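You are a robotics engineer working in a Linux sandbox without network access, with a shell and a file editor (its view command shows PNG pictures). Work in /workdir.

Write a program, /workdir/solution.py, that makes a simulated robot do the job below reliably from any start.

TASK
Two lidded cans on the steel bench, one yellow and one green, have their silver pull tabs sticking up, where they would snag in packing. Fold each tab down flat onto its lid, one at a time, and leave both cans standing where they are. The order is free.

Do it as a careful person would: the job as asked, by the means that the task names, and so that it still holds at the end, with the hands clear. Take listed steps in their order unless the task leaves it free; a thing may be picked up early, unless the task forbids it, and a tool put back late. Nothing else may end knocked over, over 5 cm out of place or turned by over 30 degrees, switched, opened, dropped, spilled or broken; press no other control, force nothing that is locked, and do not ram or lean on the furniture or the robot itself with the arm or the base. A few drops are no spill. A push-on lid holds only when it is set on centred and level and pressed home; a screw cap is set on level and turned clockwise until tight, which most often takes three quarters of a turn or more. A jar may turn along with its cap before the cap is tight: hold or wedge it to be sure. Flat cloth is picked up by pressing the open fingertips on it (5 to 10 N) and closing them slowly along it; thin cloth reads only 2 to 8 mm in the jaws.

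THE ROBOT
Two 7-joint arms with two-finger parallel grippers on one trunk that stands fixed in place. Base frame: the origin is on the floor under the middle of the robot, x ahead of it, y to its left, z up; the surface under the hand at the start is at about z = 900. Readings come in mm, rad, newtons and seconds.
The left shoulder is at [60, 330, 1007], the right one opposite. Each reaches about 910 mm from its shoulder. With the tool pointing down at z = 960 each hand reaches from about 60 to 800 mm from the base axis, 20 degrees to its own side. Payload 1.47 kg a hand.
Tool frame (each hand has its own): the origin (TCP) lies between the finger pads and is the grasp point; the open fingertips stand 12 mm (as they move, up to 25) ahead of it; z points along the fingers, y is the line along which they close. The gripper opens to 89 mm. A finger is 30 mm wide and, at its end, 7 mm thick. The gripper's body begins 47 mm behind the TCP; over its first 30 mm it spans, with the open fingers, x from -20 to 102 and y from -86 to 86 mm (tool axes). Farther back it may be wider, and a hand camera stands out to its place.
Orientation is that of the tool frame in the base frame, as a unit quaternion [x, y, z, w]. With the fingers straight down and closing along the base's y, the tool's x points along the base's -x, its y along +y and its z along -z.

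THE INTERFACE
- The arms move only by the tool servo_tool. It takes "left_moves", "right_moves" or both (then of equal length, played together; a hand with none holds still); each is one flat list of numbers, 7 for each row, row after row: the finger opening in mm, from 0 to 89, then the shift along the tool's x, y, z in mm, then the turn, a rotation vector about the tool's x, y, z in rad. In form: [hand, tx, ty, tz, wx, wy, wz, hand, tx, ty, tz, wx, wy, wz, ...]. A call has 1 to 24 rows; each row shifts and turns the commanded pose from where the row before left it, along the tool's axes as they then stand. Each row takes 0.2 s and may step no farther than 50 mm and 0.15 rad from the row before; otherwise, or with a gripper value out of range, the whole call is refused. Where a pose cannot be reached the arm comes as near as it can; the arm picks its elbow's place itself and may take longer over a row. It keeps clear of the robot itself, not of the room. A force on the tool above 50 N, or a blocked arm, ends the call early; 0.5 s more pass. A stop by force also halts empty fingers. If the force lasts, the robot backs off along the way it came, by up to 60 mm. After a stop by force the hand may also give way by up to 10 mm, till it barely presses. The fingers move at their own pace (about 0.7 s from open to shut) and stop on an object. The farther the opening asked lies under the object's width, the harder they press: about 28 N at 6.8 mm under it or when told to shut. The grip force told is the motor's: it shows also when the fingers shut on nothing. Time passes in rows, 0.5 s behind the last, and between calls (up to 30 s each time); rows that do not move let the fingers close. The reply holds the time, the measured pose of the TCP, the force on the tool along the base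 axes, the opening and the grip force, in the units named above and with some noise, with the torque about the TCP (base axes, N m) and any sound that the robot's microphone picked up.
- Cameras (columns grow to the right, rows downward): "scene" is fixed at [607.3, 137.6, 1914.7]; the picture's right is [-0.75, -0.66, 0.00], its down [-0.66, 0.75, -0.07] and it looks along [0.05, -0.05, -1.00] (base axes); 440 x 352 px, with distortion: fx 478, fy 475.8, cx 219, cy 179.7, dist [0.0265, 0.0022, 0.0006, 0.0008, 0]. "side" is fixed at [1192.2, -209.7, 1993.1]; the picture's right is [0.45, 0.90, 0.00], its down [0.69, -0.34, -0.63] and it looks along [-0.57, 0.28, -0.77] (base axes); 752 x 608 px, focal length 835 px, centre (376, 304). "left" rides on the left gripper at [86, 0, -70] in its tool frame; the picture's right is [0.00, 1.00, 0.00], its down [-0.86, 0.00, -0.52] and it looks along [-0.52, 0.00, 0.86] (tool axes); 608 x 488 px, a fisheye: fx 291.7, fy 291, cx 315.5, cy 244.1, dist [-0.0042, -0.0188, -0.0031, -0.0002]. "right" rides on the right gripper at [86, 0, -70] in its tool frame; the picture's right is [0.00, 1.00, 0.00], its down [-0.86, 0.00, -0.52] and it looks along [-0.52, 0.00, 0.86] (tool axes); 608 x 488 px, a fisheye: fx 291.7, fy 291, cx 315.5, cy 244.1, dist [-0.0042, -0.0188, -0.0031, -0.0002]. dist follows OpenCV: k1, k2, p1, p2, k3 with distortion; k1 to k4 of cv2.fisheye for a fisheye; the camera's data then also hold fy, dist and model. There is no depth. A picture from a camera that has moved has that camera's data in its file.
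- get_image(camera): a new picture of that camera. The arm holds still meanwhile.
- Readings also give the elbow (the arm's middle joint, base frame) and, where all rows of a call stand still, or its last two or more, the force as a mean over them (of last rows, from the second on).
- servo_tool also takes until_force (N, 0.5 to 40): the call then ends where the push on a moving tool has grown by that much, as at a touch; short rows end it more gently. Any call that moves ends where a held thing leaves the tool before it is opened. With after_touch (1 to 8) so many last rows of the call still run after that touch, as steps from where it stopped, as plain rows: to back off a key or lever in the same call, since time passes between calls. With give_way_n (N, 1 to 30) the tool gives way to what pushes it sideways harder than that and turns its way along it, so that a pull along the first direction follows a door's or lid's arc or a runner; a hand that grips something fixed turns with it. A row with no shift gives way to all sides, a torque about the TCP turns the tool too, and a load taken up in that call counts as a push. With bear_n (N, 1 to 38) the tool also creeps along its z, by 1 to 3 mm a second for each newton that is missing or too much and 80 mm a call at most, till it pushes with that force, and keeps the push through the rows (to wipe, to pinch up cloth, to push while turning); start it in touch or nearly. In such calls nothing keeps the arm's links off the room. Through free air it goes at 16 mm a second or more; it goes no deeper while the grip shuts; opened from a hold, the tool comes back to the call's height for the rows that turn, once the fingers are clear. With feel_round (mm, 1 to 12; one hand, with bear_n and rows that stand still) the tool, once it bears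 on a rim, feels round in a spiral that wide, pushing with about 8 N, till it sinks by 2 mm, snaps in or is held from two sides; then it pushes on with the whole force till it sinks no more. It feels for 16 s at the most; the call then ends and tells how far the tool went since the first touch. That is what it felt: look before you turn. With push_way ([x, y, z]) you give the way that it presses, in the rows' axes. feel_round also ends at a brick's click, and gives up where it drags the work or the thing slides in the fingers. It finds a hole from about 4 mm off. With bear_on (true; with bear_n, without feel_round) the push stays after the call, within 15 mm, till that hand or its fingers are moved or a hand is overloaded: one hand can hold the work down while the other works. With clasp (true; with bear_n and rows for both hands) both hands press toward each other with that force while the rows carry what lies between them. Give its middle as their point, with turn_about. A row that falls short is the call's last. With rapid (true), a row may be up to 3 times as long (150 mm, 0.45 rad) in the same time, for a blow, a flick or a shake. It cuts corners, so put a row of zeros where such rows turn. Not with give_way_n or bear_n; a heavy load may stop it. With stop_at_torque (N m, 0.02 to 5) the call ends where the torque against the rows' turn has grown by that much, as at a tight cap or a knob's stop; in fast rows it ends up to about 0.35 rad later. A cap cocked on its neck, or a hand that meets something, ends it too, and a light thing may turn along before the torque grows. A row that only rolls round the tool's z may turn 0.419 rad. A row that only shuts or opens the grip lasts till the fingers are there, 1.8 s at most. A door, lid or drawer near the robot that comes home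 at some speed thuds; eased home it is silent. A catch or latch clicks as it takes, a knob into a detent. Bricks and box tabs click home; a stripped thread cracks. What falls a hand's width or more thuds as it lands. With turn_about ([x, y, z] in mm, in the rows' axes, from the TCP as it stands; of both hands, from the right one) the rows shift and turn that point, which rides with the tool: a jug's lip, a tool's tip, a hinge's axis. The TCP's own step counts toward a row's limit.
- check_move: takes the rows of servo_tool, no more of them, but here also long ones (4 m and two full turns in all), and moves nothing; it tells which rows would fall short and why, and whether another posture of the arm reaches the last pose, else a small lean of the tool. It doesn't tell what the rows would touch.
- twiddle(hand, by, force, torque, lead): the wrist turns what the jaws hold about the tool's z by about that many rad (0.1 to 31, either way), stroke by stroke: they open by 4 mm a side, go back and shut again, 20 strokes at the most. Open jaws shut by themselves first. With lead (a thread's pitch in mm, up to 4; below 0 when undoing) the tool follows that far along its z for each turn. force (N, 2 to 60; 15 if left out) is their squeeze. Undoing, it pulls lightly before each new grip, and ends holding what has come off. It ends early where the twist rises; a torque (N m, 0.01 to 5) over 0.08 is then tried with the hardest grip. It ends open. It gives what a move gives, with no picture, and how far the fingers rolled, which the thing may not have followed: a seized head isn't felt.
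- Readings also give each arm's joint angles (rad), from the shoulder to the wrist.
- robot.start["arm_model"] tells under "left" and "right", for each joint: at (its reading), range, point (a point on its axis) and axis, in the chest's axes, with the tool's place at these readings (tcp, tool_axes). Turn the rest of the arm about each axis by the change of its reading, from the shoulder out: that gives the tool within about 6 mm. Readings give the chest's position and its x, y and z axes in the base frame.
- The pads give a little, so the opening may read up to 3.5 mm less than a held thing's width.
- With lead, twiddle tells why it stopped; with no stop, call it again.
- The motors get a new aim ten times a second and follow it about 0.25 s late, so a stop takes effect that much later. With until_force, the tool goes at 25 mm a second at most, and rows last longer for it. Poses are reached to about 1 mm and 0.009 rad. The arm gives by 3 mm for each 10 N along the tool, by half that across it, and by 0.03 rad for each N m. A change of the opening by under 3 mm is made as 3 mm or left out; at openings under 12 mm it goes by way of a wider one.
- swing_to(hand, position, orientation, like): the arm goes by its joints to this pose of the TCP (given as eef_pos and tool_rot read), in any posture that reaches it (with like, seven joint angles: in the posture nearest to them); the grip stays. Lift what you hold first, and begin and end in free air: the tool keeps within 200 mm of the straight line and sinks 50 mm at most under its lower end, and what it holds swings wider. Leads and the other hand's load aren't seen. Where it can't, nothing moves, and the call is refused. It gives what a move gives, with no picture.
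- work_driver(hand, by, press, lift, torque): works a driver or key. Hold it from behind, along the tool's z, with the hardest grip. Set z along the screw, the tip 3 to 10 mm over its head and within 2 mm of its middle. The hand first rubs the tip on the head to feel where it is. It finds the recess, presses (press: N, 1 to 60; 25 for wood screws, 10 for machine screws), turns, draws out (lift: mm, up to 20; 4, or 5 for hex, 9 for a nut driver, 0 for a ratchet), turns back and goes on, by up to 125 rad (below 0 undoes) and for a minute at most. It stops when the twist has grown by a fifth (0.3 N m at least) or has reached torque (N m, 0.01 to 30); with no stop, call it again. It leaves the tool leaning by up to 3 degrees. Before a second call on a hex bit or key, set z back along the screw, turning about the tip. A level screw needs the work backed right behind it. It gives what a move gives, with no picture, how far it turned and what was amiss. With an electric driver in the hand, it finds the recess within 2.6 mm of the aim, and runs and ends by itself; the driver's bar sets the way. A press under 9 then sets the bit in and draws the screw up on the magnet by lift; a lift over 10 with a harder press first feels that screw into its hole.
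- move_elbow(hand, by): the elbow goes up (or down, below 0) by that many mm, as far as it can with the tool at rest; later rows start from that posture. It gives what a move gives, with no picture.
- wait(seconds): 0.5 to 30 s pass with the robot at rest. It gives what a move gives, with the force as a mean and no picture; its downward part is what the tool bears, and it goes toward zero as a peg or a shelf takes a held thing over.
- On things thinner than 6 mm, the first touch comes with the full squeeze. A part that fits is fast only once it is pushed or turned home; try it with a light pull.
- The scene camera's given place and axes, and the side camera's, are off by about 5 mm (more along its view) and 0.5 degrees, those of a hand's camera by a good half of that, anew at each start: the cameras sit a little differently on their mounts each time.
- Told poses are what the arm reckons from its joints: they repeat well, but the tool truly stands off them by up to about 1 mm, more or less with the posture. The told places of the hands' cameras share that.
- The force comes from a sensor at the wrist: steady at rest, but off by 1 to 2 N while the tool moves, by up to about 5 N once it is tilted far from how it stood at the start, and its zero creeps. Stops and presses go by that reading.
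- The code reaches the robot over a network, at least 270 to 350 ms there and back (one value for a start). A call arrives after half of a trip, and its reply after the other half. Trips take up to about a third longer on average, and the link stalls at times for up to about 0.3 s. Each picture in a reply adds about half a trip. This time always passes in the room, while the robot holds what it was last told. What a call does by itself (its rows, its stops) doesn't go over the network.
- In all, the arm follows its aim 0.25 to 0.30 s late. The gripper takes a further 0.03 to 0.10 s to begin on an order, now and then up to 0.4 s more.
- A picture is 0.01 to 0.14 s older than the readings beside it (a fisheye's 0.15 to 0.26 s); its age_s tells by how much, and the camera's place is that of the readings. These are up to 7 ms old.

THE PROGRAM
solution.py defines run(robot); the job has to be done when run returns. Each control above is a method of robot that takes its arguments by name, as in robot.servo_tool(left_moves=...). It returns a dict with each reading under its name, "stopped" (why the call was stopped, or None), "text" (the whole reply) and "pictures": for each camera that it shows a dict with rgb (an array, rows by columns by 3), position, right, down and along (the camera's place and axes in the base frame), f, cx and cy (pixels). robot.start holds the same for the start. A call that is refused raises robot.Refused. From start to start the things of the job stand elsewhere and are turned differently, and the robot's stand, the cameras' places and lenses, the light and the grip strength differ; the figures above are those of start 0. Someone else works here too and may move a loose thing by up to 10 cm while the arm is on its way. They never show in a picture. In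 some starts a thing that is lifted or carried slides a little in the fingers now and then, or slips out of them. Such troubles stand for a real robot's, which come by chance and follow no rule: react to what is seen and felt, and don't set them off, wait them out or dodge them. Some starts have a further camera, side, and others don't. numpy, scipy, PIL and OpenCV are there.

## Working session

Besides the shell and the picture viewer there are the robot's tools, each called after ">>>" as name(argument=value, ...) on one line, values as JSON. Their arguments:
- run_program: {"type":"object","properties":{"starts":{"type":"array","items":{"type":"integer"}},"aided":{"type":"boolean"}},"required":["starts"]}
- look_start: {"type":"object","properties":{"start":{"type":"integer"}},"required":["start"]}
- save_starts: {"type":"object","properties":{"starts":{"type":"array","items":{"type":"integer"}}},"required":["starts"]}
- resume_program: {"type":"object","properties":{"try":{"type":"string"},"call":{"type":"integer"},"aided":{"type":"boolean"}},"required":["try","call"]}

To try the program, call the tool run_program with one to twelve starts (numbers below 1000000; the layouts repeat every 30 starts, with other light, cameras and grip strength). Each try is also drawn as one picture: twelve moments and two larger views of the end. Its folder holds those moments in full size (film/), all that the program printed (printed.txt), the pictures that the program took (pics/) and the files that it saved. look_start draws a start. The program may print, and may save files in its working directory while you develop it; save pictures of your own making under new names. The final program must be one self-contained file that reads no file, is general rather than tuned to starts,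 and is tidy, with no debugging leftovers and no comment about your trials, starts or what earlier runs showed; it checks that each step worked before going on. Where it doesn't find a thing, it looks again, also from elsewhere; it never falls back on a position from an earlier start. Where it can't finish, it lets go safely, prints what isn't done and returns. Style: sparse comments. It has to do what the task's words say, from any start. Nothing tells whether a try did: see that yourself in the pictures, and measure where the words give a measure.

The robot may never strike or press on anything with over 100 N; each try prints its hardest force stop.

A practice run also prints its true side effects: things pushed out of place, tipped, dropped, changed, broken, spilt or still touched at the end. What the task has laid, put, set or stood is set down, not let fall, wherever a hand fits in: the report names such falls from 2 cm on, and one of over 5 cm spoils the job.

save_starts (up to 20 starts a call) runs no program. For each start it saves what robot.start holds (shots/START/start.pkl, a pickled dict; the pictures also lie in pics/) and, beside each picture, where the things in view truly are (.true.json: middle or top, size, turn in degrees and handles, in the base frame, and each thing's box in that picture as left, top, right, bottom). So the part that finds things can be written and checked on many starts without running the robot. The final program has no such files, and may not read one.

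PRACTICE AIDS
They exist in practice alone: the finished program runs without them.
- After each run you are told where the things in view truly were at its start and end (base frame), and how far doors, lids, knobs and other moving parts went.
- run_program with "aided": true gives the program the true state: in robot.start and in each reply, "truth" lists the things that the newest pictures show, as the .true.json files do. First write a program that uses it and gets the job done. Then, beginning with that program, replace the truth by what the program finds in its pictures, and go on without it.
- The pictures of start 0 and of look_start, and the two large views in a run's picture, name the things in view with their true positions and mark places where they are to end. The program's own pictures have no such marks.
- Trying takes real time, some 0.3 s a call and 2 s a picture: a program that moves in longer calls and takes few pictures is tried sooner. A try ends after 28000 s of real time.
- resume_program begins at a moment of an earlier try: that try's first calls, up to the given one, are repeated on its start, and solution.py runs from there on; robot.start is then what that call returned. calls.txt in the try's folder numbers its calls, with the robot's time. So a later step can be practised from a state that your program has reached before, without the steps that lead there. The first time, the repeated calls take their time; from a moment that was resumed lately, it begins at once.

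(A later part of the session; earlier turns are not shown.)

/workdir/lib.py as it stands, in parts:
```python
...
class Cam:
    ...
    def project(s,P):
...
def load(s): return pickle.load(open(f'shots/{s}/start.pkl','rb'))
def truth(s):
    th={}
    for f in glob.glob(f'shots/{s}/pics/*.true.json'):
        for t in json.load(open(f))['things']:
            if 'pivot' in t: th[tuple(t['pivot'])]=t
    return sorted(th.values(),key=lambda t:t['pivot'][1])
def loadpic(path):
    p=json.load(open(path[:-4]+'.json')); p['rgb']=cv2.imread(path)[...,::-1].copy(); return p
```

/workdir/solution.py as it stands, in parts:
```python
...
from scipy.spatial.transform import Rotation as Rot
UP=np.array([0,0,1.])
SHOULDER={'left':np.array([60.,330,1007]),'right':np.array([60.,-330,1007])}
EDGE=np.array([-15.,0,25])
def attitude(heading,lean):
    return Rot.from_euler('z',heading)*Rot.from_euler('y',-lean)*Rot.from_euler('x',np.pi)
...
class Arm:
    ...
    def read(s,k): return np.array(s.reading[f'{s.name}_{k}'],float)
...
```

View /workdir/v/a.png

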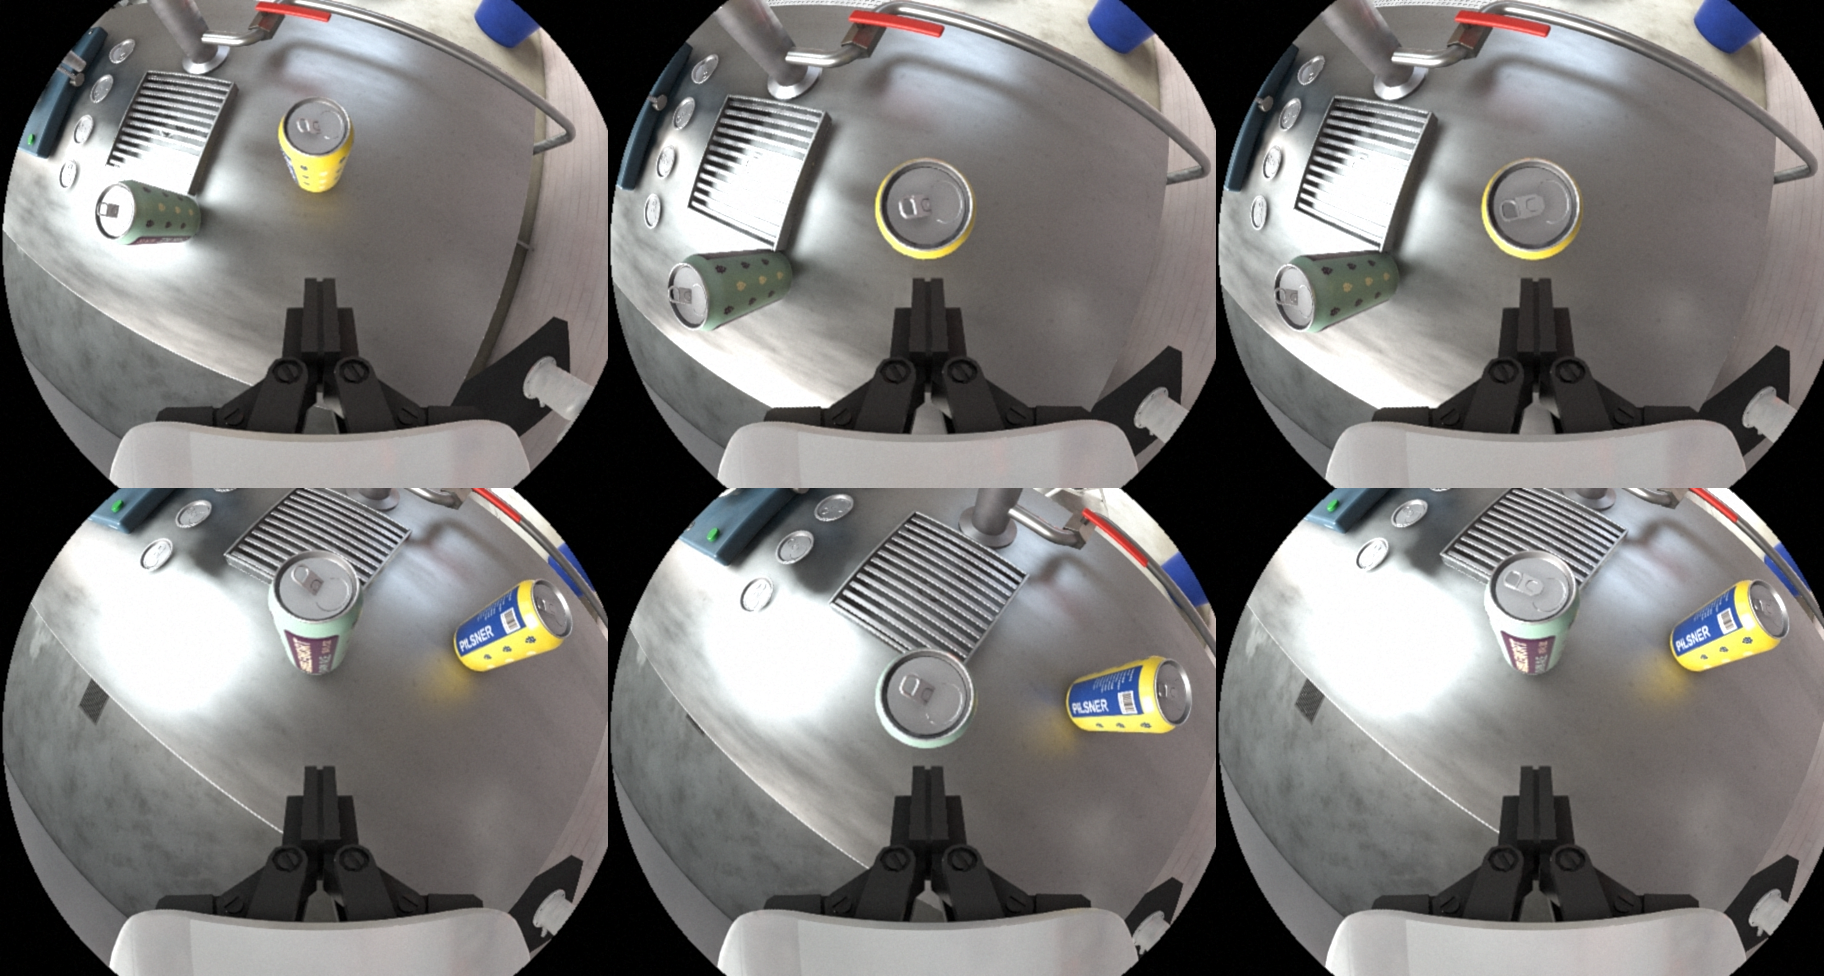

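```bash
cd /workdir && python3 - <<'E'
s=open('solution.py').read()
s=s.replace("UP=np.array([0,0,1.])","UP=np.array([0,0,1.])\nimport builtins\n_F=open('out.txt','w')\ndef print(*a): builtins.print(*a,file=_F,flush=True)")
open('solution.py','w').write(s)
open('collect.py','w').write(s)
E
```

```text
(no output)
```

>>> run_program(starts=[1,2,3,4,6,7,8,9,10,12,15,25], aided=true)

```text
start 1: the program ran to its end; ended at 60 s after 34 calls; force stops 0; side effects: none; picture: runs/006_start1/film.png
truly, at the start (base frame, mm): can tab middle [617.0, -57.0, 1061.0], turned to 40.0 degrees (shut 0.0, open 85.0); can tab middle [609.0, 121.0, 1061.0], turned to 40.0 degrees (shut 0.0, open 85.0); dark ale can middle [602.0, 121.0, 978.0], turned -157.0 degrees; pilsner can middle [611.0, -52.0, 978.0], turned -123.0 degrees
truly, at the end (base frame, mm): can tab middle [620.0, -58.0, 1054.0], turned to -0.0 degrees (shut 0.0, open 85.0); can tab middle [613.0, 121.0, 1054.0], turned to -0.0 degrees (shut 0.0, open 85.0); dark ale can middle [602.0, 121.0, 978.0], turned -157.0 degrees; pilsner can middle [611.0, -52.0, 978.0], turned -123.0 degrees
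truly, parts that move: can tab turns from 0 (shut) to 85 (open) degrees: 40 at the start, -0 to 40 on the way, -0 at the end; can tab turns from 0 (shut) to 85 (open) degrees: 40 at the start, -0 to 40 on the way, -0 at the end; beer valve turns from 0 (shut) to 90 (open) degrees: 0 at the start, 0 to 0 on the way, 0 at the end

start 2: the program ran to its end; ended at 62 s after 34 calls; force stops 0; side effects: none; picture: runs/006_start2/film.png
truly, at the start (base frame, mm): can tab middle [644.0, -105.0, 1061.0], turned to 40.0 degrees (shut 0.0, open 85.0); can tab middle [684.0, 77.0, 1061.0], turned to 40.0 degrees (shut 0.0, open 85.0)
truly, at the end (base frame, mm): can tab middle [642.0, -108.0, 1054.0], turned to -0.0 degrees (shut 0.0, open 85.0); can tab middle [682.0, 80.0, 1054.0], turned to -0.0 degrees (shut 0.0, open 85.0); pilsner can middle [648.0, -99.0, 978.0], turned 148.0 degrees
truly, parts that move: can tab turns from 0 (shut) to 85 (open) degrees: 40 at the start, -0 to 40 on the way, -0 at the end; can tab turns from 0 (shut) to 85 (open) degrees: 40 at the start, -0 to 40 on the way, -0 at the end; beer valve turns from 0 (shut) to 90 (open) degrees: 0 at the start, 0 to 0 on the way, 0 at the end; filler lever turns from 0 (shut) to 45 (open) degrees: 0 at the start, 0 to 0 on the way, 0 at the end

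start 3: the program ran to its end; ended at 59 s after 34 calls; force stops 0; side effects: none; picture: runs/006_start3/film.png
truly, at the start (base frame, mm): can tab middle [646.0, -76.0, 1061.0], turned to 40.0 degrees (shut 0.0, open 85.0); can tab middle [613.0, 62.0, 1061.0], turned to 40.0 degrees (shut 0.0, open 85.0); dark ale can middle [605.0, 61.0, 978.0], turned -151.0 degrees; pilsner can middle [639.0, -72.0, 978.0], turned -125.0 degrees
truly, at the end (base frame, mm): can tab middle [648.0, -78.0, 1054.0], turned to -0.0 degrees (shut 0.0, open 85.0); can tab middle [616.0, 63.0, 1054.0], turned to -0.0 degrees (shut 0.0, open 85.0); dark ale can middle [605.0, 61.0, 978.0], turned -151.0 degrees
truly, parts that move: can tab turns from 0 (shut) to 85 (open) degrees: 40 at the start, -0 to 40 on the way, -0 at the end; can tab turns from 0 (shut) to 85 (open) degrees: 40 at the start, -0 to 40 on the way, -0 at the end; beer valve turns from 0 (shut) to 90 (open) degrees: 0 at the start, 0 to 0 on the way, 0 at the end; filler lever turns from 0 (shut) to 45 (open) degrees: 0 at the start, 0 to 0 on the way, 0 at the end

start 4: the program ran to its end; ended at 60 s after 34 calls; force stops 0; side effects: none; picture: runs/006_start4/film.png
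truly, at the start (base frame, mm): can tab middle [623.0, -26.0, 1061.0], turned to 40.0 degrees (shut 0.0, open 85.0); can tab middle [595.0, 155.0, 1061.0], turned to 40.0 degrees (shut 0.0, open 85.0); pilsner can middle [626.0, -33.0, 978.0], turned 25.0 degrees; dark ale can middle [588.0, 158.0, 978.0], turned 174.0 degrees
truly, at the end (base frame, mm): can tab middle [622.0, -23.0, 1054.0], turned to -0.0 degrees (shut 0.0, open 85.0); can tab middle [598.0, 154.0, 1054.0], turned to -0.0 degrees (shut 0.0, open 85.0); dark ale can middle [588.0, 158.0, 978.0], turned 174.0 degrees
truly, parts that move: can tab turns from 0 (shut) to 85 (open) degrees: 40 at the start, -0 to 40 on the way, -0 at the end; can tab turns from 0 (shut) to 85 (open) degrees: 40 at the start, -0 to 40 on the way, -0 at the end; beer valve turns from 0 (shut) to 90 (open) degrees: 0 at the start, 0 to 0 on the way, 0 at the end; can tab turns from 0 (shut) to 85 (open) degrees: -0 at the start, -0 to -0 on the way, -0 at the end

start 6: the program ran to its end; ended at 61 s after 34 calls; force stops 0; side effects: none; picture: runs/006_start6/film.png
truly, at the start (base frame, mm): can tab middle [530.0, -94.0, 1061.0], turned to 40.0 degrees (shut 0.0, open 85.0); can tab middle [468.0, 145.0, 1061.0], turned to 40.0 degrees (shut 0.0, open 85.0); dark ale can middle [468.0, 137.0, 978.0], turned -71.0 degrees; pilsner can middle [537.0, -90.0, 978.0], turned 123.0 degrees
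truly, at the end (base frame, mm): can tab middle [528.0, -96.0, 1054.0], turned to -0.0 degrees (shut 0.0, open 85.0); can tab middle [468.0, 148.0, 1054.0], turned to -0.0 degrees (shut 0.0, open 85.0); dark ale can middle [468.0, 137.0, 978.0], turned -71.0 degrees; pilsner can middle [537.0, -90.0, 978.0], turned 123.0 degrees
truly, parts that move: can tab turns from 0 (shut) to 85 (open) degrees: 40 at the start, -0 to 40 on the way, -0 at the end; can tab turns from 0 (shut) to 85 (open) degrees: 40 at the start, -0 to 40 on the way, -0 at the end; beer valve turns from 0 (shut) to 90 (open) degrees: 0 at the start, 0 to 0 on the way, 0 at the end; filler lever turns from 0 (shut) to 45 (open) degrees: 0 at the start, 0 to 0 on the way, 0 at the end

start 7: the program ran to its end; ended at 61 s after 34 calls; force stops 0; side effects: none; picture: runs/006_start7/film.png
truly, at the start (base frame, mm): can tab middle [540.0, -174.0, 1061.0], turned to 40.0 degrees (shut 0.0, open 85.0); can tab middle [646.0, -24.0, 1061.0], turned to 40.0 degrees (shut 0.0, open 85.0); pilsner can middle [542.0, -167.0, 978.0], turned 164.0 degrees; dark ale can middle [650.0, -18.0, 978.0], turned 84.0 degrees
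truly, at the end (base frame, mm): can tab middle [539.0, -177.0, 1054.0], turned to -0.0 degrees (shut 0.0, open 85.0); can tab middle [645.0, -27.0, 1054.0], turned to -0.0 degrees (shut 0.0, open 85.0); pilsner can middle [542.0, -167.0, 978.0], turned 164.0 degrees
truly, parts that move: can tab turns from 0 (shut) to 85 (open) degrees: 40 at the start, -0 to 40 on the way, -0 at the end; can tab turns from 0 (shut) to 85 (open) degrees: 40 at the start, -0 to 40 on the way, -0 at the end; beer valve turns from 0 (shut) to 90 (open) degrees: 0 at the start, 0 to 0 on the way, 0 at the end; filler lever turns from 0 (shut) to 45 (open) degrees: 0 at the start, 0 to 0 on the way, 0 at the end

start 8: the program ran to its end; ended at 61 s after 34 calls; force stops 0; side effects: none; picture: runs/006_start8/film.png
truly, at the start (base frame, mm): can tab middle [577.0, -63.0, 1061.0], turned to 40.0 degrees (shut 0.0, open 85.0); can tab middle [729.0, 86.0, 1061.0], turned to 40.0 degrees (shut 0.0, open 85.0); pilsner can middle [584.0, -59.0, 978.0], turned 119.0 degrees
truly, at the end (base frame, mm): can tab middle [575.0, -65.0, 1054.0], turned to -0.0 degrees (shut 0.0, open 85.0); can tab middle [731.0, 84.0, 1054.0], turned to -0.0 degrees (shut 0.0, open 85.0); pilsner can middle [584.0, -59.0, 978.0], turned 119.0 degrees
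truly, parts that move: can tab turns from 0 (shut) to 85 (open) degrees: 40 at the start, -0 to 40 on the way, -0 at the end; can tab turns from 0 (shut) to 85 (open) degrees: 40 at the start, -0 to 40 on the way, -0 at the end; beer valve turns from 0 (shut) to 90 (open) degrees: 0 at the start, 0 to 0 on the way, 0 at the end; filler lever turns from 0 (shut) to 45 (open) degrees: 0 at the start, 0 to 0 on the way, 0 at the end; seamer lift lever turns from 0 (shut) to 70 (open) degrees: -0 at the start, -0 to -0 on the way, -0 at the end

start 9: the program ran to its end; ended at 60 s after 34 calls; force stops 0; side effects: none; picture: runs/006_start9/film.png
truly, at the start (base frame, mm): can tab middle [631.0, -78.0, 1061.0], turned to 40.0 degrees (shut 0.0, open 85.0); can tab middle [604.0, 133.0, 1061.0], turned to 40.0 degrees (shut 0.0, open 85.0); dark ale can middle [607.0, 140.0, 978.0], turned 90.0 degrees
truly, at the end (base frame, mm): can tab middle [632.0, -81.0, 1054.0], turned to -0.0 degrees (shut 0.0, open 85.0); can tab middle [603.0, 130.0, 1054.0], turned to -0.0 degrees (shut 0.0, open 85.0); dark ale can middle [607.0, 140.0, 978.0], turned 90.0 degrees; pilsner can middle [629.0, -71.0, 978.0], turned -164.0 degrees
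truly, parts that move: can tab turns from 0 (shut) to 85 (open) degrees: 40 at the start, -0 to 40 on the way, -0 at the end; can tab turns from 0 (shut) to 85 (open) degrees: 40 at the start, -0 to 40 on the way, -0 at the end; beer valve turns from 0 (shut) to 90 (open) degrees: 0 at the start, 0 to 0 on the way, 0 at the end; filler lever turns from 0 (shut) to 45 (open) degrees: 0 at the start, 0 to 0 on the way, 0 at the end

start 10: the program ran to its end; ended at 63 s after 34 calls; force stops 0; side effects: none; picture: runs/006_start10/film.png
truly, at the start (base frame, mm): can tab middle [598.0, -24.0, 1061.0], turned to 40.0 degrees (shut 0.0, open 85.0); can tab middle [608.0, 160.0, 1061.0], turned to 40.0 degrees (shut 0.0, open 85.0); pilsner can middle [595.0, -17.0, 978.0], turned -161.0 degrees; dark ale can middle [611.0, 167.0, 978.0], turned 89.0 degrees
truly, at the end (base frame, mm): can tab middle [599.0, -27.0, 1054.0], turned to -0.0 degrees (shut 0.0, open 85.0); can tab middle [607.0, 157.0, 1054.0], turned to -0.0 degrees (shut 0.0, open 85.0); dark ale can middle [611.0, 167.0, 978.0], turned 89.0 degrees
truly, parts that move: can tab turns from 0 (shut) to 85 (open) degrees: 40 at the start, -0 to 40 on the way, -0 at the end; can tab turns from 0 (shut) to 85 (open) degrees: 40 at the start, -0 to 40 on the way, -0 at the end; beer valve turns from 0 (shut) to 90 (open) degrees: 0 at the start, 0 to 0 on the way, 0 at the end

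start 12: the program ran to its end; ended at 60 s after 34 calls; force stops 0; side effects: none; picture: runs/006_start12/film.png
truly, at the start (base frame, mm): can tab middle [539.0, -56.0, 1061.0], turned to 40.0 degrees (shut 0.0, open 85.0); can tab middle [676.0, 153.0, 1061.0], turned to 40.0 degrees (shut 0.0, open 85.0); pilsner can middle [532.0, -54.0, 978.0], turned -104.0 degrees
truly, at the end (base frame, mm): can tab middle [542.0, -56.0, 1054.0], turned to -0.0 degrees (shut 0.0, open 85.0); can tab middle [676.0, 156.0, 1054.0], turned to -0.0 degrees (shut 0.0, open 85.0); pilsner can middle [532.0, -54.0, 978.0], turned -103.0 degrees; dark ale can middle [676.0, 146.0, 978.0], turned -71.0 degrees
truly, parts that move: can tab turns from 0 (shut) to 85 (open) degrees: 40 at the start, -0 to 40 on the way, -0 at the end; can tab turns from 0 (shut) to 85 (open) degrees: 40 at the start, -0 to 40 on the way, -0 at the end; beer valve turns from 0 (shut) to 90 (open) degrees: 0 at the start, 0 to 0 on the way, 0 at the end; filler lever turns from 0 (shut) to 45 (open) degrees: 0 at the start, 0 to 0 on the way, 0 at the end

start 15: the program ran to its end; ended at 62 s after 34 calls; force stops 0; side effects: none; picture: runs/006_start15/film.png
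truly, at the start (base frame, mm): can tab middle [684.0, -86.0, 1061.0], turned to 40.0 degrees (shut 0.0, open 85.0); can tab middle [571.0, 96.0, 1061.0], turned to 40.0 degrees (shut 0.0, open 85.0); pilsner can middle [678.0, -91.0, 978.0], turned -50.0 degrees; dark ale can middle [568.0, 103.0, 978.0], turned 133.0 degrees
truly, at the end (base frame, mm): can tab middle [686.0, -84.0, 1054.0], turned to -0.0 degrees (shut 0.0, open 85.0); can tab middle [572.0, 93.0, 1054.0], turned to -0.0 degrees (shut 0.0, open 85.0); dark ale can middle [568.0, 103.0, 978.0], turned 133.0 degrees
truly, parts that move: can tab turns from 0 (shut) to 85 (open) degrees: 40 at the start, -0 to 40 on the way, -0 at the end; can tab turns from 0 (shut) to 85 (open) degrees: 40 at the start, -0 to 40 on the way, -0 at the end; beer valve turns from 0 (shut) to 90 (open) degrees: 0 at the start, 0 to 0 on the way, 0 at the end; filler lever turns from 0 (shut) to 45 (open) degrees: 0 at the start, 0 to 0 on the way, 0 at the end

start 25: the program ran to its end; ended at 61 s after 34 calls; force stops 0; side effects: none; picture: runs/006_start25/film.png
truly, at the start (base frame, mm): can tab middle [586.0, -146.0, 1061.0], turned to 40.0 degrees (shut 0.0, open 85.0); can tab middle [673.0, 66.0, 1061.0], turned to 40.0 degrees (shut 0.0, open 85.0); pilsner can middle [586.0, -153.0, 978.0], turned 2.0 degrees
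truly, at the end (base frame, mm): can tab middle [586.0, -143.0, 1054.0], turned to -0.0 degrees (shut 0.0, open 85.0); can tab middle [676.0, 66.0, 1054.0], turned to -0.0 degrees (shut 0.0, open 85.0); pilsner can middle [586.0, -153.0, 978.0], turned 2.0 degrees
truly, parts that move: can tab turns from 0 (shut) to 85 (open) degrees: 40 at the start, -0 to 40 on the way, -0 at the end; can tab turns from 0 (shut) to 85 (open) degrees: 40 at the start, -0 to 40 on the way, -0 at the end; beer valve turns from 0 (shut) to 90 (open) degrees: 0 at the start, 0 to 0 on the way, 0 at the end; filler lever turns from 0 (shut) to 45 (open) degrees: 0 at the start, 0 to 0 on the way, 0 at the end; seamer lift lever turns from 0 (shut) to 70 (open) degrees: -0 at the start, -0 to -0 on the way, -0 at the end; can tab turns from 0 (shut) to 85 (open) degrees: -0 at the start, -0 to -0 on the way, -0 at the end
```

```bash
cd /workdir && grep -l MOVED runs/00[56]*/out.txt; cat > data.py <<'E'
from lib import *
import os
def dataset(pattern='runs/00[56]_*'):
    out=[]
    for r in sorted(glob.glob(pattern)):
        log=json.load(open(r+'/log.json'))
        fs=[f for f in sorted(glob.glob(r+'/pics/*.png')) if not os.path.basename(f).startswith('000')]
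        s=int(r.split('start')[1])
        assert len(fs)==len(log)==10
        T=truth(s%30)
        for i,(f,l) in enumerate(zip(fs,log)):
            t=T[i//5]
            d=np.cross([0,0,1],t['axis'])
            out.append(dict(start=s,file=f,tag=l['tag'],hand=l['hand'],pos=l['pos'],rot=l['rot'],colour=['yellow','green'][i//5],c=np.array(t['pivot']),dir=np.arctan2(d[1],d[0]),lift=0 if l['tag'][-1]=='1' else 40,other=np.array(T[1-i//5]['pivot'])))
    return out
E
python3 -c "
from data import *
D=dataset()
rows=[]
for e in D:
    if e['tag']=='far': continue
    c=Cam(loadpic(e['file'])); u=c.project(e['c']).round().astype(int)
    rows.append(cv2.resize(c.rgb[u[1]-64:u[1]+64,u[0]-64:u[0]+64,::-1],(150,150),interpolation=cv2.INTER_CUBIC))
cv2.imwrite('v/a.png',np.vstack([np.hstack(rows[i*12:i*12+12]) for i in range(10)]))
"; grep -h "^tip" runs/00[56]*/out.txt | awk '{print $0}' | cut -c1-26 | tr '\n' ' '
```

```text
tip [10.3 -6.7  0.9] [([61 tip [11.5  0.4  1. ] [([61 tip [  3.6 -12.7   1.1] [( tip [ -3.8 -10.    1.6] [( tip [12.6 -2.   0.9] [([53 tip [-0.2 12.5  1.2] [([53 tip [8.6 7.7 0.9] [([678.0 tip [  4.7 -11.3   1.1] [( tip [ -6.1 -10.4   1.5] [( tip [-8.4  9.1  1. ] [([64 tip [-0.4 12.4  0.3] [([58 tip [12.   2.6  1.3] [([58 tip [ 9.4 -6.2  0.1] [([63 tip [11.5  0.8  1.4] [([63 tip [-4.7 10.5  1.4] [([62 tip [ 9.9 -5.2  1.5] [([62 tip [-11.1  -6.7   0.9] [( tip [-0.2 13.8  1. ] [([53 tip [ -2.8 -10.3   1.9] [( tip [ -5.5 -10.2   1.9] [( tip [-11.5  -6.1   0.9] [( tip [ 8.2 -8.6  2.1] [([58 tip [  2.3 -11.4   1.5] [( tip [ -4.1 -12.6   0.5] [( 
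```

View /workdir/v/a.png

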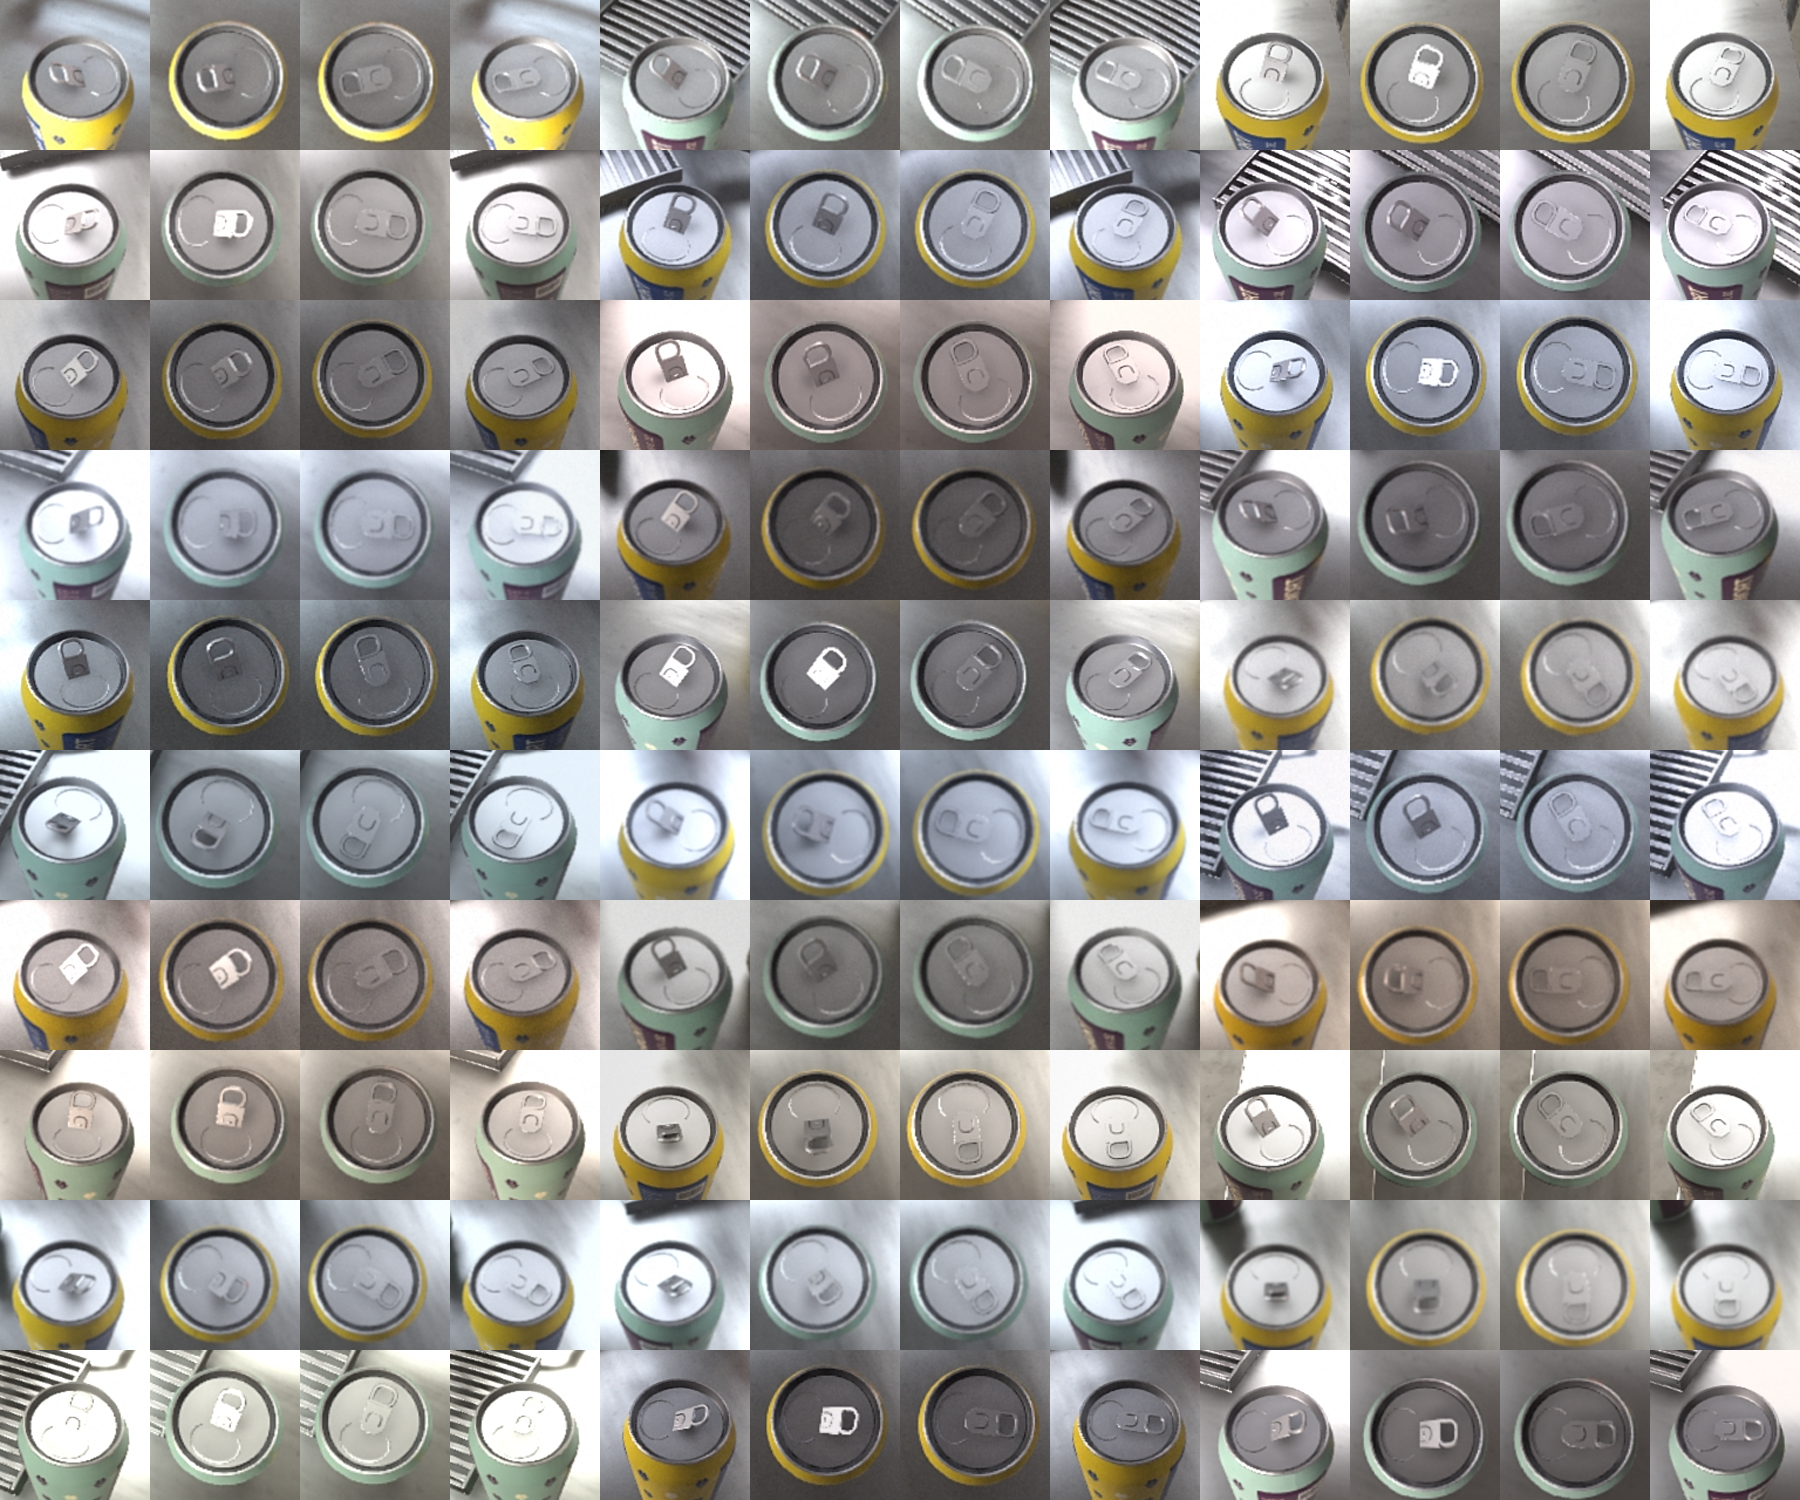

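```bash
cd /workdir && cat > geo.py <<'E'
from data import *
from scipy import ndimage as ndi, optimize as opt
def gray(c): return c.rgb.astype(np.float32).mean(2)
def samp(img,uv): return ndi.map_coordinates(img,[uv[...,1],uv[...,0]],order=1,mode='nearest')
A=np.linspace(0,2*np.pi,72,endpoint=False); DIR=np.stack([np.cos(A),np.sin(A),0*A],1)
def ringscore(c,g,p,r):
    a=samp(g,c.project(p+(r-0.8)*DIR)); b=samp(g,c.project(p+(r+0.8)*DIR))
    return np.tanh(3*(a-b)/(a+b)).mean()
def fit(e):
    c=Cam(loadpic(e['file'])); g=gray(c)
    best=max(((ringscore(c,g,e['c']+[x,y,0],r),x,y,r) for x in range(-6,7) for y in range(-6,7) for r in (21,22,23)))
    o=opt.minimize(lambda v:-ringscore(c,g,e['c']+[v[0],v[1],0],v[2]),best[1:],method='Nelder-Mead',options=dict(xatol=0.02,fatol=1e-4,initial_simplex=np.array(best[1:])+np.vstack([np.zeros(3),np.eye(3)*.5])))
    return c,o.x,-o.fun
if __name__=='__main__':
    D=[e for e in dataset() if e['tag']!='far']
    acc={}
    res=[]
    for e in D:
        c,x,s=fit(e); e['fit']=x; res.append([*x,s])
        k=x[2]/22.3
        t=np.arange(-36,36.01,0.1); X,Y=np.meshgrid(t,t)
        d=np.array([np.cos(e['dir']),np.sin(e['dir']),0]); n=np.cross([0,0,1],d)
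        P=e['c']+[x[0],x[1],0]+k*(X[...,None]*d+Y[...,None]*n)
        if e['tag'] in('A1','A0'):
            im=samp(gray(c),c.project(P)); im/=np.median(im[260:460,260:460])
            gm=ndi.gaussian_gradient_magnitude(im,2)
            acc.setdefault(e['tag'],[]).append((im,gm/np.percentile(gm[180:540,180:540],95)))
    res=np.array(res)
    for tag in('A0','B0','A1','B1'):
        m=[e['tag']==tag for e in D]; print(tag,res[m].mean(0).round(2),res[m].std(0).round(2),res[m].min(0).round(2),res[m].max(0).round(2))
    pickle.dump(D,open('D.pkl','wb'))
    out=[]
    for tag in('A1','A0'):
        im=np.mean([a for a,b in acc[tag]],0); gm=np.mean([b for a,b in acc[tag]],0)
        for o in (np.clip((im-0.6)*320,0,255),np.clip(gm*160,0,255)):
            o=cv2.cvtColor(o.astype(np.uint8),cv2.COLOR_GRAY2BGR)
            for i in range(10,720,50):
                for j in range(10,720,50): cv2.circle(o,(i,j),1,(0,0,255),-1)
            out.append(o)
    cv2.imwrite('v/a.png',np.vstack([np.hstack(out[:2]),np.hstack(out[2:])]))
E
python3 geo.py
```

```text
A0 [-0.29  0.94 23.09  0.76] [2.33 1.77 0.51 0.09] [-4.33 -2.77 22.41  0.58] [ 4.46  3.9  24.31  0.9 ]
B0 [-0.1   0.54 23.28  0.74] [3.17 1.69 0.52 0.12] [-5.82 -3.57 22.55  0.49] [ 8.34  3.46 24.52  0.9 ]
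A1 [-0.2   0.97 23.1   0.75] [2.33 1.77 0.5  0.09] [-4.27 -2.59 22.47  0.58] [ 4.64  4.12 24.34  0.87]
B1 [-0.25  0.47 23.18  0.73] [3.03 1.73 0.49 0.14] [-5.73 -3.31 22.27  0.25] [ 6.2   3.51 24.21  0.89]
```

View /workdir/v/a.png

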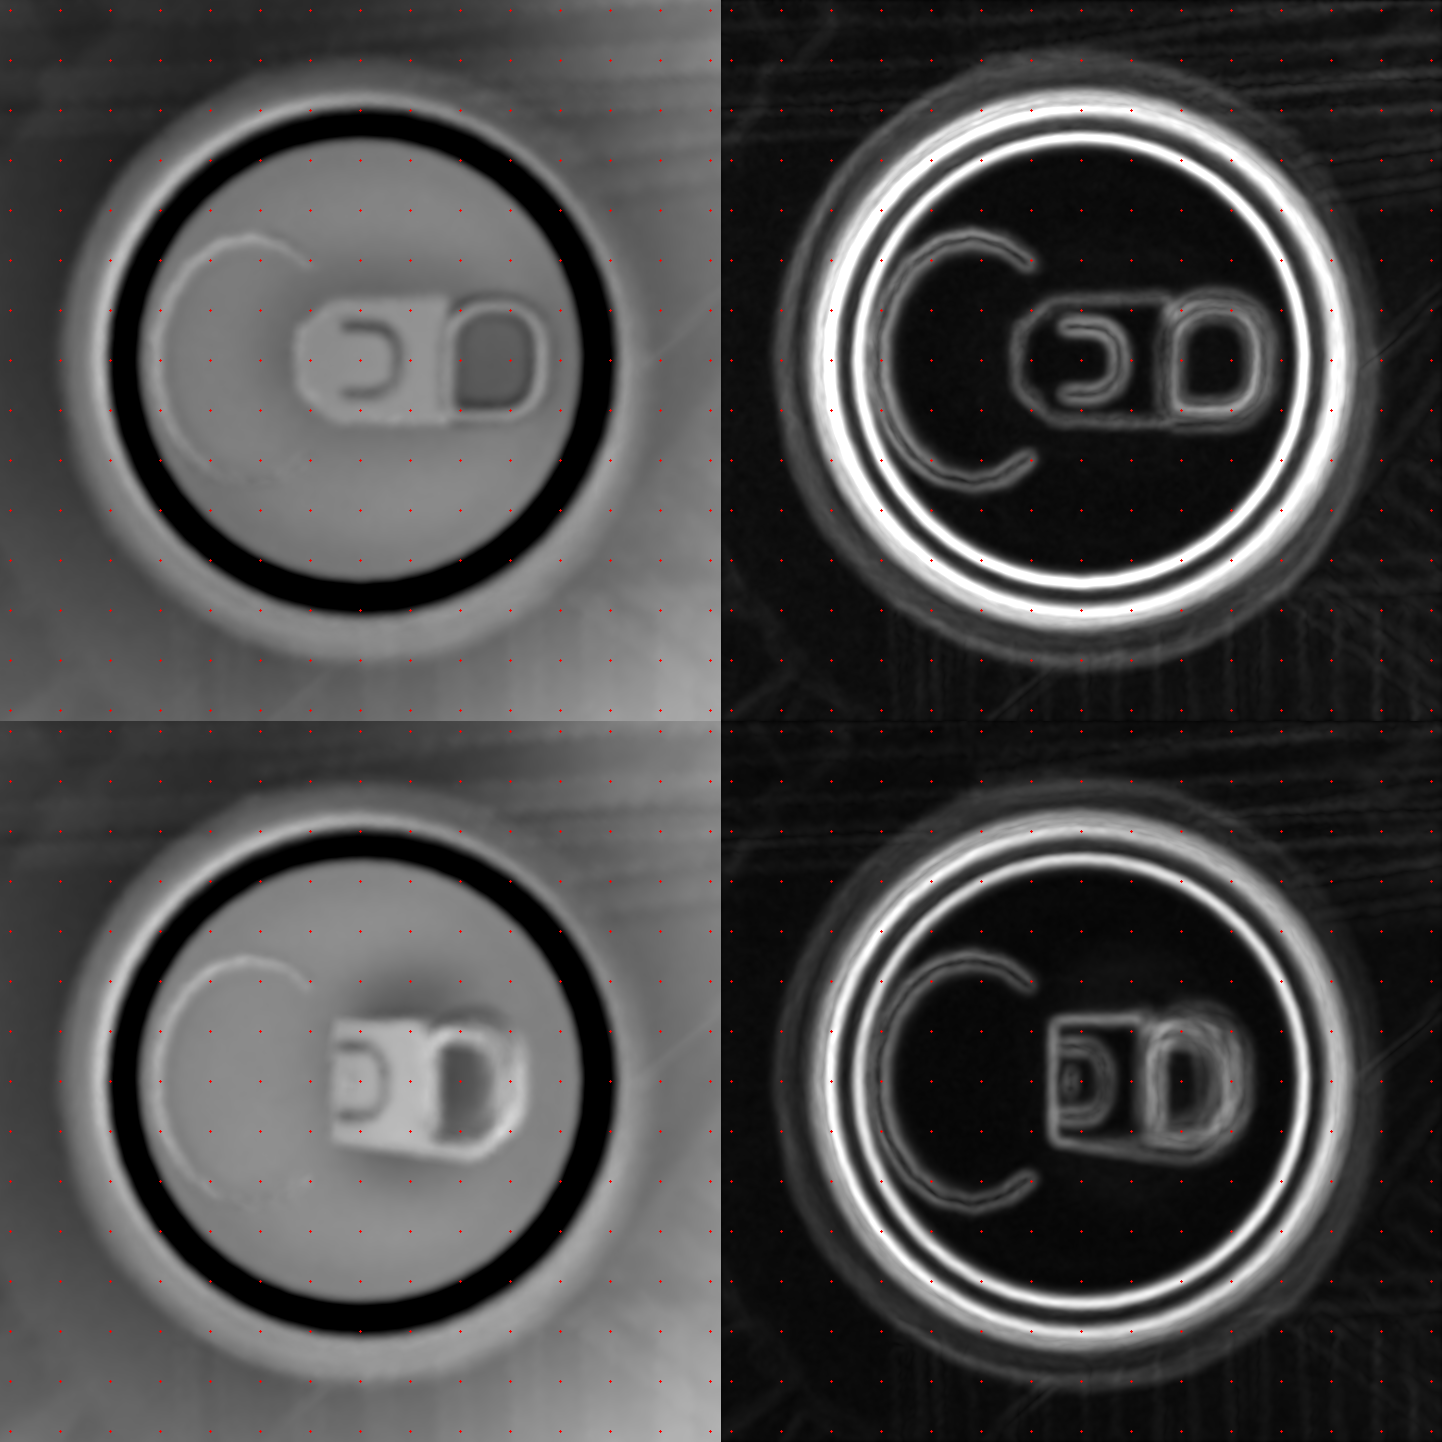

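```bash
cd /workdir && cat > vis.py <<'E'
from dataclasses import dataclass
from functools import cached_property

import cv2
import numpy as np
from scipy import ndimage, optimize
from scipy.spatial.transform import Rotation

UP = np.array([0.0, 0.0, 1.0])

# A 16 oz can on the bench, in mm; heights on the can count from the lid's panel.
LID_Z = 1053.0
PANEL_R = 23.1
PAINT_RINGS = [(30.0, -7.0, 0.7), (33.0, -22.0, 0.0), (33.0, -60.0, 0.0), (33.0, -110.0, 0.0)]


def spokes(n):
    a = np.linspace(0, 2 * np.pi, n, endpoint=False)
    return np.stack([np.cos(a), np.sin(a), np.zeros(n)], axis=1)


def ramp(x, low, high):
    return np.clip((x - low) / (high - low), 0, 1)


def sample(image, uv):
    return ndimage.map_coordinates(image, [uv[..., 1], uv[..., 0]], order=1, mode="nearest")


class View:
    """A picture with its camera's model."""

    def __init__(self, picture):
        self.rgb = np.asarray(picture["rgb"], np.float32)
        self.grey = self.rgb.mean(axis=2)
        self.position = np.array(picture["position"], float)
        self.axes = np.array([picture["right"], picture["down"], picture["along"]], float)
        self.focal = np.array([picture["f"], picture.get("fy", picture["f"])])
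        self.centre = np.array([picture["cx"], picture["cy"]])
        self.fisheye = picture.get("model") == "fisheye"
        self.dist = np.array(picture.get("dist", np.zeros(5)), float)

    def project(self, points):
        x, y, z = np.moveaxis((points - self.position) @ self.axes.T, -1, 0)
        if self.fisheye:
            r = np.hypot(x, y) + 1e-9
            angle = np.minimum(np.arctan2(r, z), 1.5)
            scale = angle * np.polyval([*self.dist[3::-1], 1], angle**2) / r
            u, v = x * scale, y * scale
        else:
            x, y = x / np.maximum(z, 1), y / np.maximum(z, 1)
            k1, k2, p1, p2, k3 = self.dist
            r2 = np.minimum(x * x + y * y, 2)
            scale = np.polyval([k3, k2, k1, 1], r2)
            u = x * scale + 2 * p1 * x * y + p2 * (r2 + 2 * x * x)
            v = y * scale + 2 * p2 * x * y + p1 * (r2 + 2 * y * y)
        return np.stack([u, v], axis=-1) * self.focal + self.centre

    def sees(self, points):
        uv = self.project(points)
        return np.all((uv > 3) & (uv < np.array(self.grey.shape[::-1]) - 4), axis=-1)

    @cached_property
    def paint(self):
        """How yellow and how green each pixel is against its surroundings, from 0 to 1."""
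        r, g, b = np.moveaxis(np.log(cv2.GaussianBlur(self.rgb, (0, 0), 0.6) + 12), -1, 0)

        def without_cast(tint):
            around = ndimage.median_filter(tint[4::8, 4::8], size=21, mode="reflect")
            return tint - cv2.resize(around, tint.shape[::-1])

        over_red, over_blue = without_cast(g - r), without_cast(g - b)
        return {
            "yellow": ramp(over_blue, 0.15, 0.5) * ramp(-over_red, -0.12, -0.02),
            "green": ramp(over_red, 0.02, 0.13) * ramp(over_blue, -0.06, 0.02),
        }

    def paint_score(self, lids, colour):
        """The colour's share on the can's near side, less that on its bare lid."""
        ring, paint = spokes(16), self.paint[colour]
        lids = lids[..., None, :]
        total, weights = 0, 1e-6
        for radius, height, slope in PAINT_RINGS:
            points = lids + radius * ring + height * UP
            sight = self.position - points
            facing = np.sum(sight * (ring + slope * UP), axis=-1) / np.linalg.norm(sight, axis=-1)
            weight = np.maximum(facing - 0.1, 0)
            total = total + np.sum(weight * sample(paint, self.project(points)), axis=-1)
            weights = weights + np.sum(weight, axis=-1)
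        return total / weights - sample(paint, self.project(lids + 17 * ring)).mean(axis=-1)

    def groove_score(self, lids, n=24, gap=1.5):
        """How clearly the light panel ends in its dark groove all round."""
        inner, outer = (
            sample(self.grey, self.project(lids[..., None, :] + r * spokes(n))) + 1
            for r in (PANEL_R - gap, PANEL_R + gap)
        )
        return np.tanh(4 * (inner - outer) / (inner + outer)).mean(axis=-1)


def grid(centre, half, step):
    xs, ys = (np.arange(c - h, c + h + step / 2, step) for c, h in zip(centre, half))
    return np.stack(np.meshgrid(xs, ys, [LID_Z], indexing="ij"), axis=-1)[:, :, 0]
E
cat > t_coarse.py <<'E'
from vis import *
import lib,time,pickle,sys
G=grid((600,0),(350,450),5)
out={}
for s in range(30):
    d=lib.load(s); T=lib.truth(s)
    for n,p in d['pictures'].items():
        v=View(p)
        out[s,n]=dict(sees=v.sees(G),groove=v.groove_score(G).astype('f4'),yellow=v.paint_score(G,'yellow').astype('f4'),green=v.paint_score(G,'green').astype('f4'))
pickle.dump(out,open('coarse.pkl','wb'))
E
time python3 t_coarse.py
cat > t_coarse2.py <<'E'
from vis import *
import lib,pickle
G=grid((600,0),(350,450),5); out=pickle.load(open('coarse.pkl','rb'))
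for cams in (['scene'],['scene','side'],['scene','left','right']):
  for wg in (0,0.5,1):
    R=[]
    for s in range(30):
        T=lib.truth(s)
        for t,col in zip(T,['yellow','green']):
            sc=0
            for n in cams:
                o=out[s,n]; p=np.maximum(o[col],0)
                gr=ndimage.maximum_filter(np.maximum(o['groove'],0),3)
                sc=sc+o['sees']*p*(1-wg*0.7+wg*gr)
            dist=np.linalg.norm(G-t['pivot'],axis=-1)
            i=np.unravel_index(sc.argmax(),sc.shape)
            R.append((dist[i],sc[dist<25].max(),sc[dist>70].max(),s,col=='green'))
    R=np.array(R)
    for g in (0,1):
        r=R[R[:,4]==g]; k=np.argmin(r[:,1]/r[:,2])
        print(cams,wg,'green' if g else 'yellow','err mean/max',r[:,0].mean().round(1),r[:,0].max().round(1),'min true',r[:,1].min().round(2),'max false',r[:,2].max().round(2),'worst ratio',r[k].round(2))
E
python3 t_coarse2.py
```

```text
['scene'] 0 yellow err mean/max 7.0 13.2 min true 0.4 max false 0.22 worst ratio [11.18  0.4   0.21  0.    0.  ]
['scene'] 0 green err mean/max 7.3 15.8 min true 0.29 max false 0.2 worst ratio [9.49 0.29 0.16 0.   1.  ]
['scene'] 0.5 yellow err mean/max 7.0 13.2 min true 0.28 max false 0.16 worst ratio [11.18  0.28  0.14  0.    0.  ]
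['scene'] 0.5 green err mean/max 7.3 15.8 min true 0.22 max false 0.13 worst ratio [9.49 0.22 0.11 0.   1.  ]
['scene'] 1 yellow err mean/max 6.9 13.2 min true 0.17 max false 0.09 worst ratio [11.18  0.17  0.06  0.    0.  ]
['scene'] 1 green err mean/max 7.3 15.8 min true 0.16 max false 0.08 worst ratio [9.49 0.16 0.07 0.   1.  ]
['scene', 'side'] 0 yellow err mean/max 6.1 13.0 min true 0.99 max false 0.36 worst ratio [ 4.47  1.09  0.3  22.    0.  ]
['scene', 'side'] 0 green err mean/max 5.7 15.8 min true 0.8 max false 0.34 worst ratio [ 3.16  0.81  0.34 14.    1.  ]
['scene', 'side'] 0.5 yellow err mean/max 6.0 13.0 min true 0.76 max false 0.26 worst ratio [3.16 0.96 0.23 3.   0.  ]
['scene', 'side'] 0.5 green err mean/max 5.9 15.8 min true 0.62 max false 0.23 worst ratio [ 3.16  0.62  0.23 14.    1.  ]
['scene', 'side'] 1 yellow err mean/max 6.2 13.2 min true 0.51 max false 0.17 worst ratio [ 1.    0.79  0.17 26.    0.  ]
['scene', 'side'] 1 green err mean/max 5.9 15.8 min true 0.43 max false 0.13 worst ratio [ 3.16  0.44  0.12 14.    1.  ]
['scene', 'left', 'right'] 0 yellow err mean/max 5.5 13.0 min true 0.95 max false 0.53 worst ratio [ 8.25  1.17  0.5  20.    0.  ]
['scene', 'left', 'right'] 0 green err mean/max 6.3 19.0 min true 0.48 max false 0.55 worst ratio [8.6  0.48 0.23 9.   1.  ]
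['scene', 'left', 'right'] 0.5 yellow err mean/max 5.5 13.2 min true 0.66 max false 0.36 worst ratio [13.15  0.83  0.36 20.    0.  ]
['scene', 'left', 'right'] 0.5 green err mean/max 5.8 11.3 min true 0.39 max false 0.39 worst ratio [11.31  0.83  0.39 28.    1.  ]
['scene', 'left', 'right'] 1 yellow err mean/max 5.6 15.8 min true 0.39 max false 0.23 worst ratio [13.15  0.52  0.21 20.    0.  ]
['scene', 'left', 'right'] 1 green err mean/max 5.9 11.7 min true 0.25 max false 0.22 worst ratio [11.31  0.47  0.22 28.    1.  ]
real	1m20.273s
user	1m12.638s
sys	0m7.775s
```

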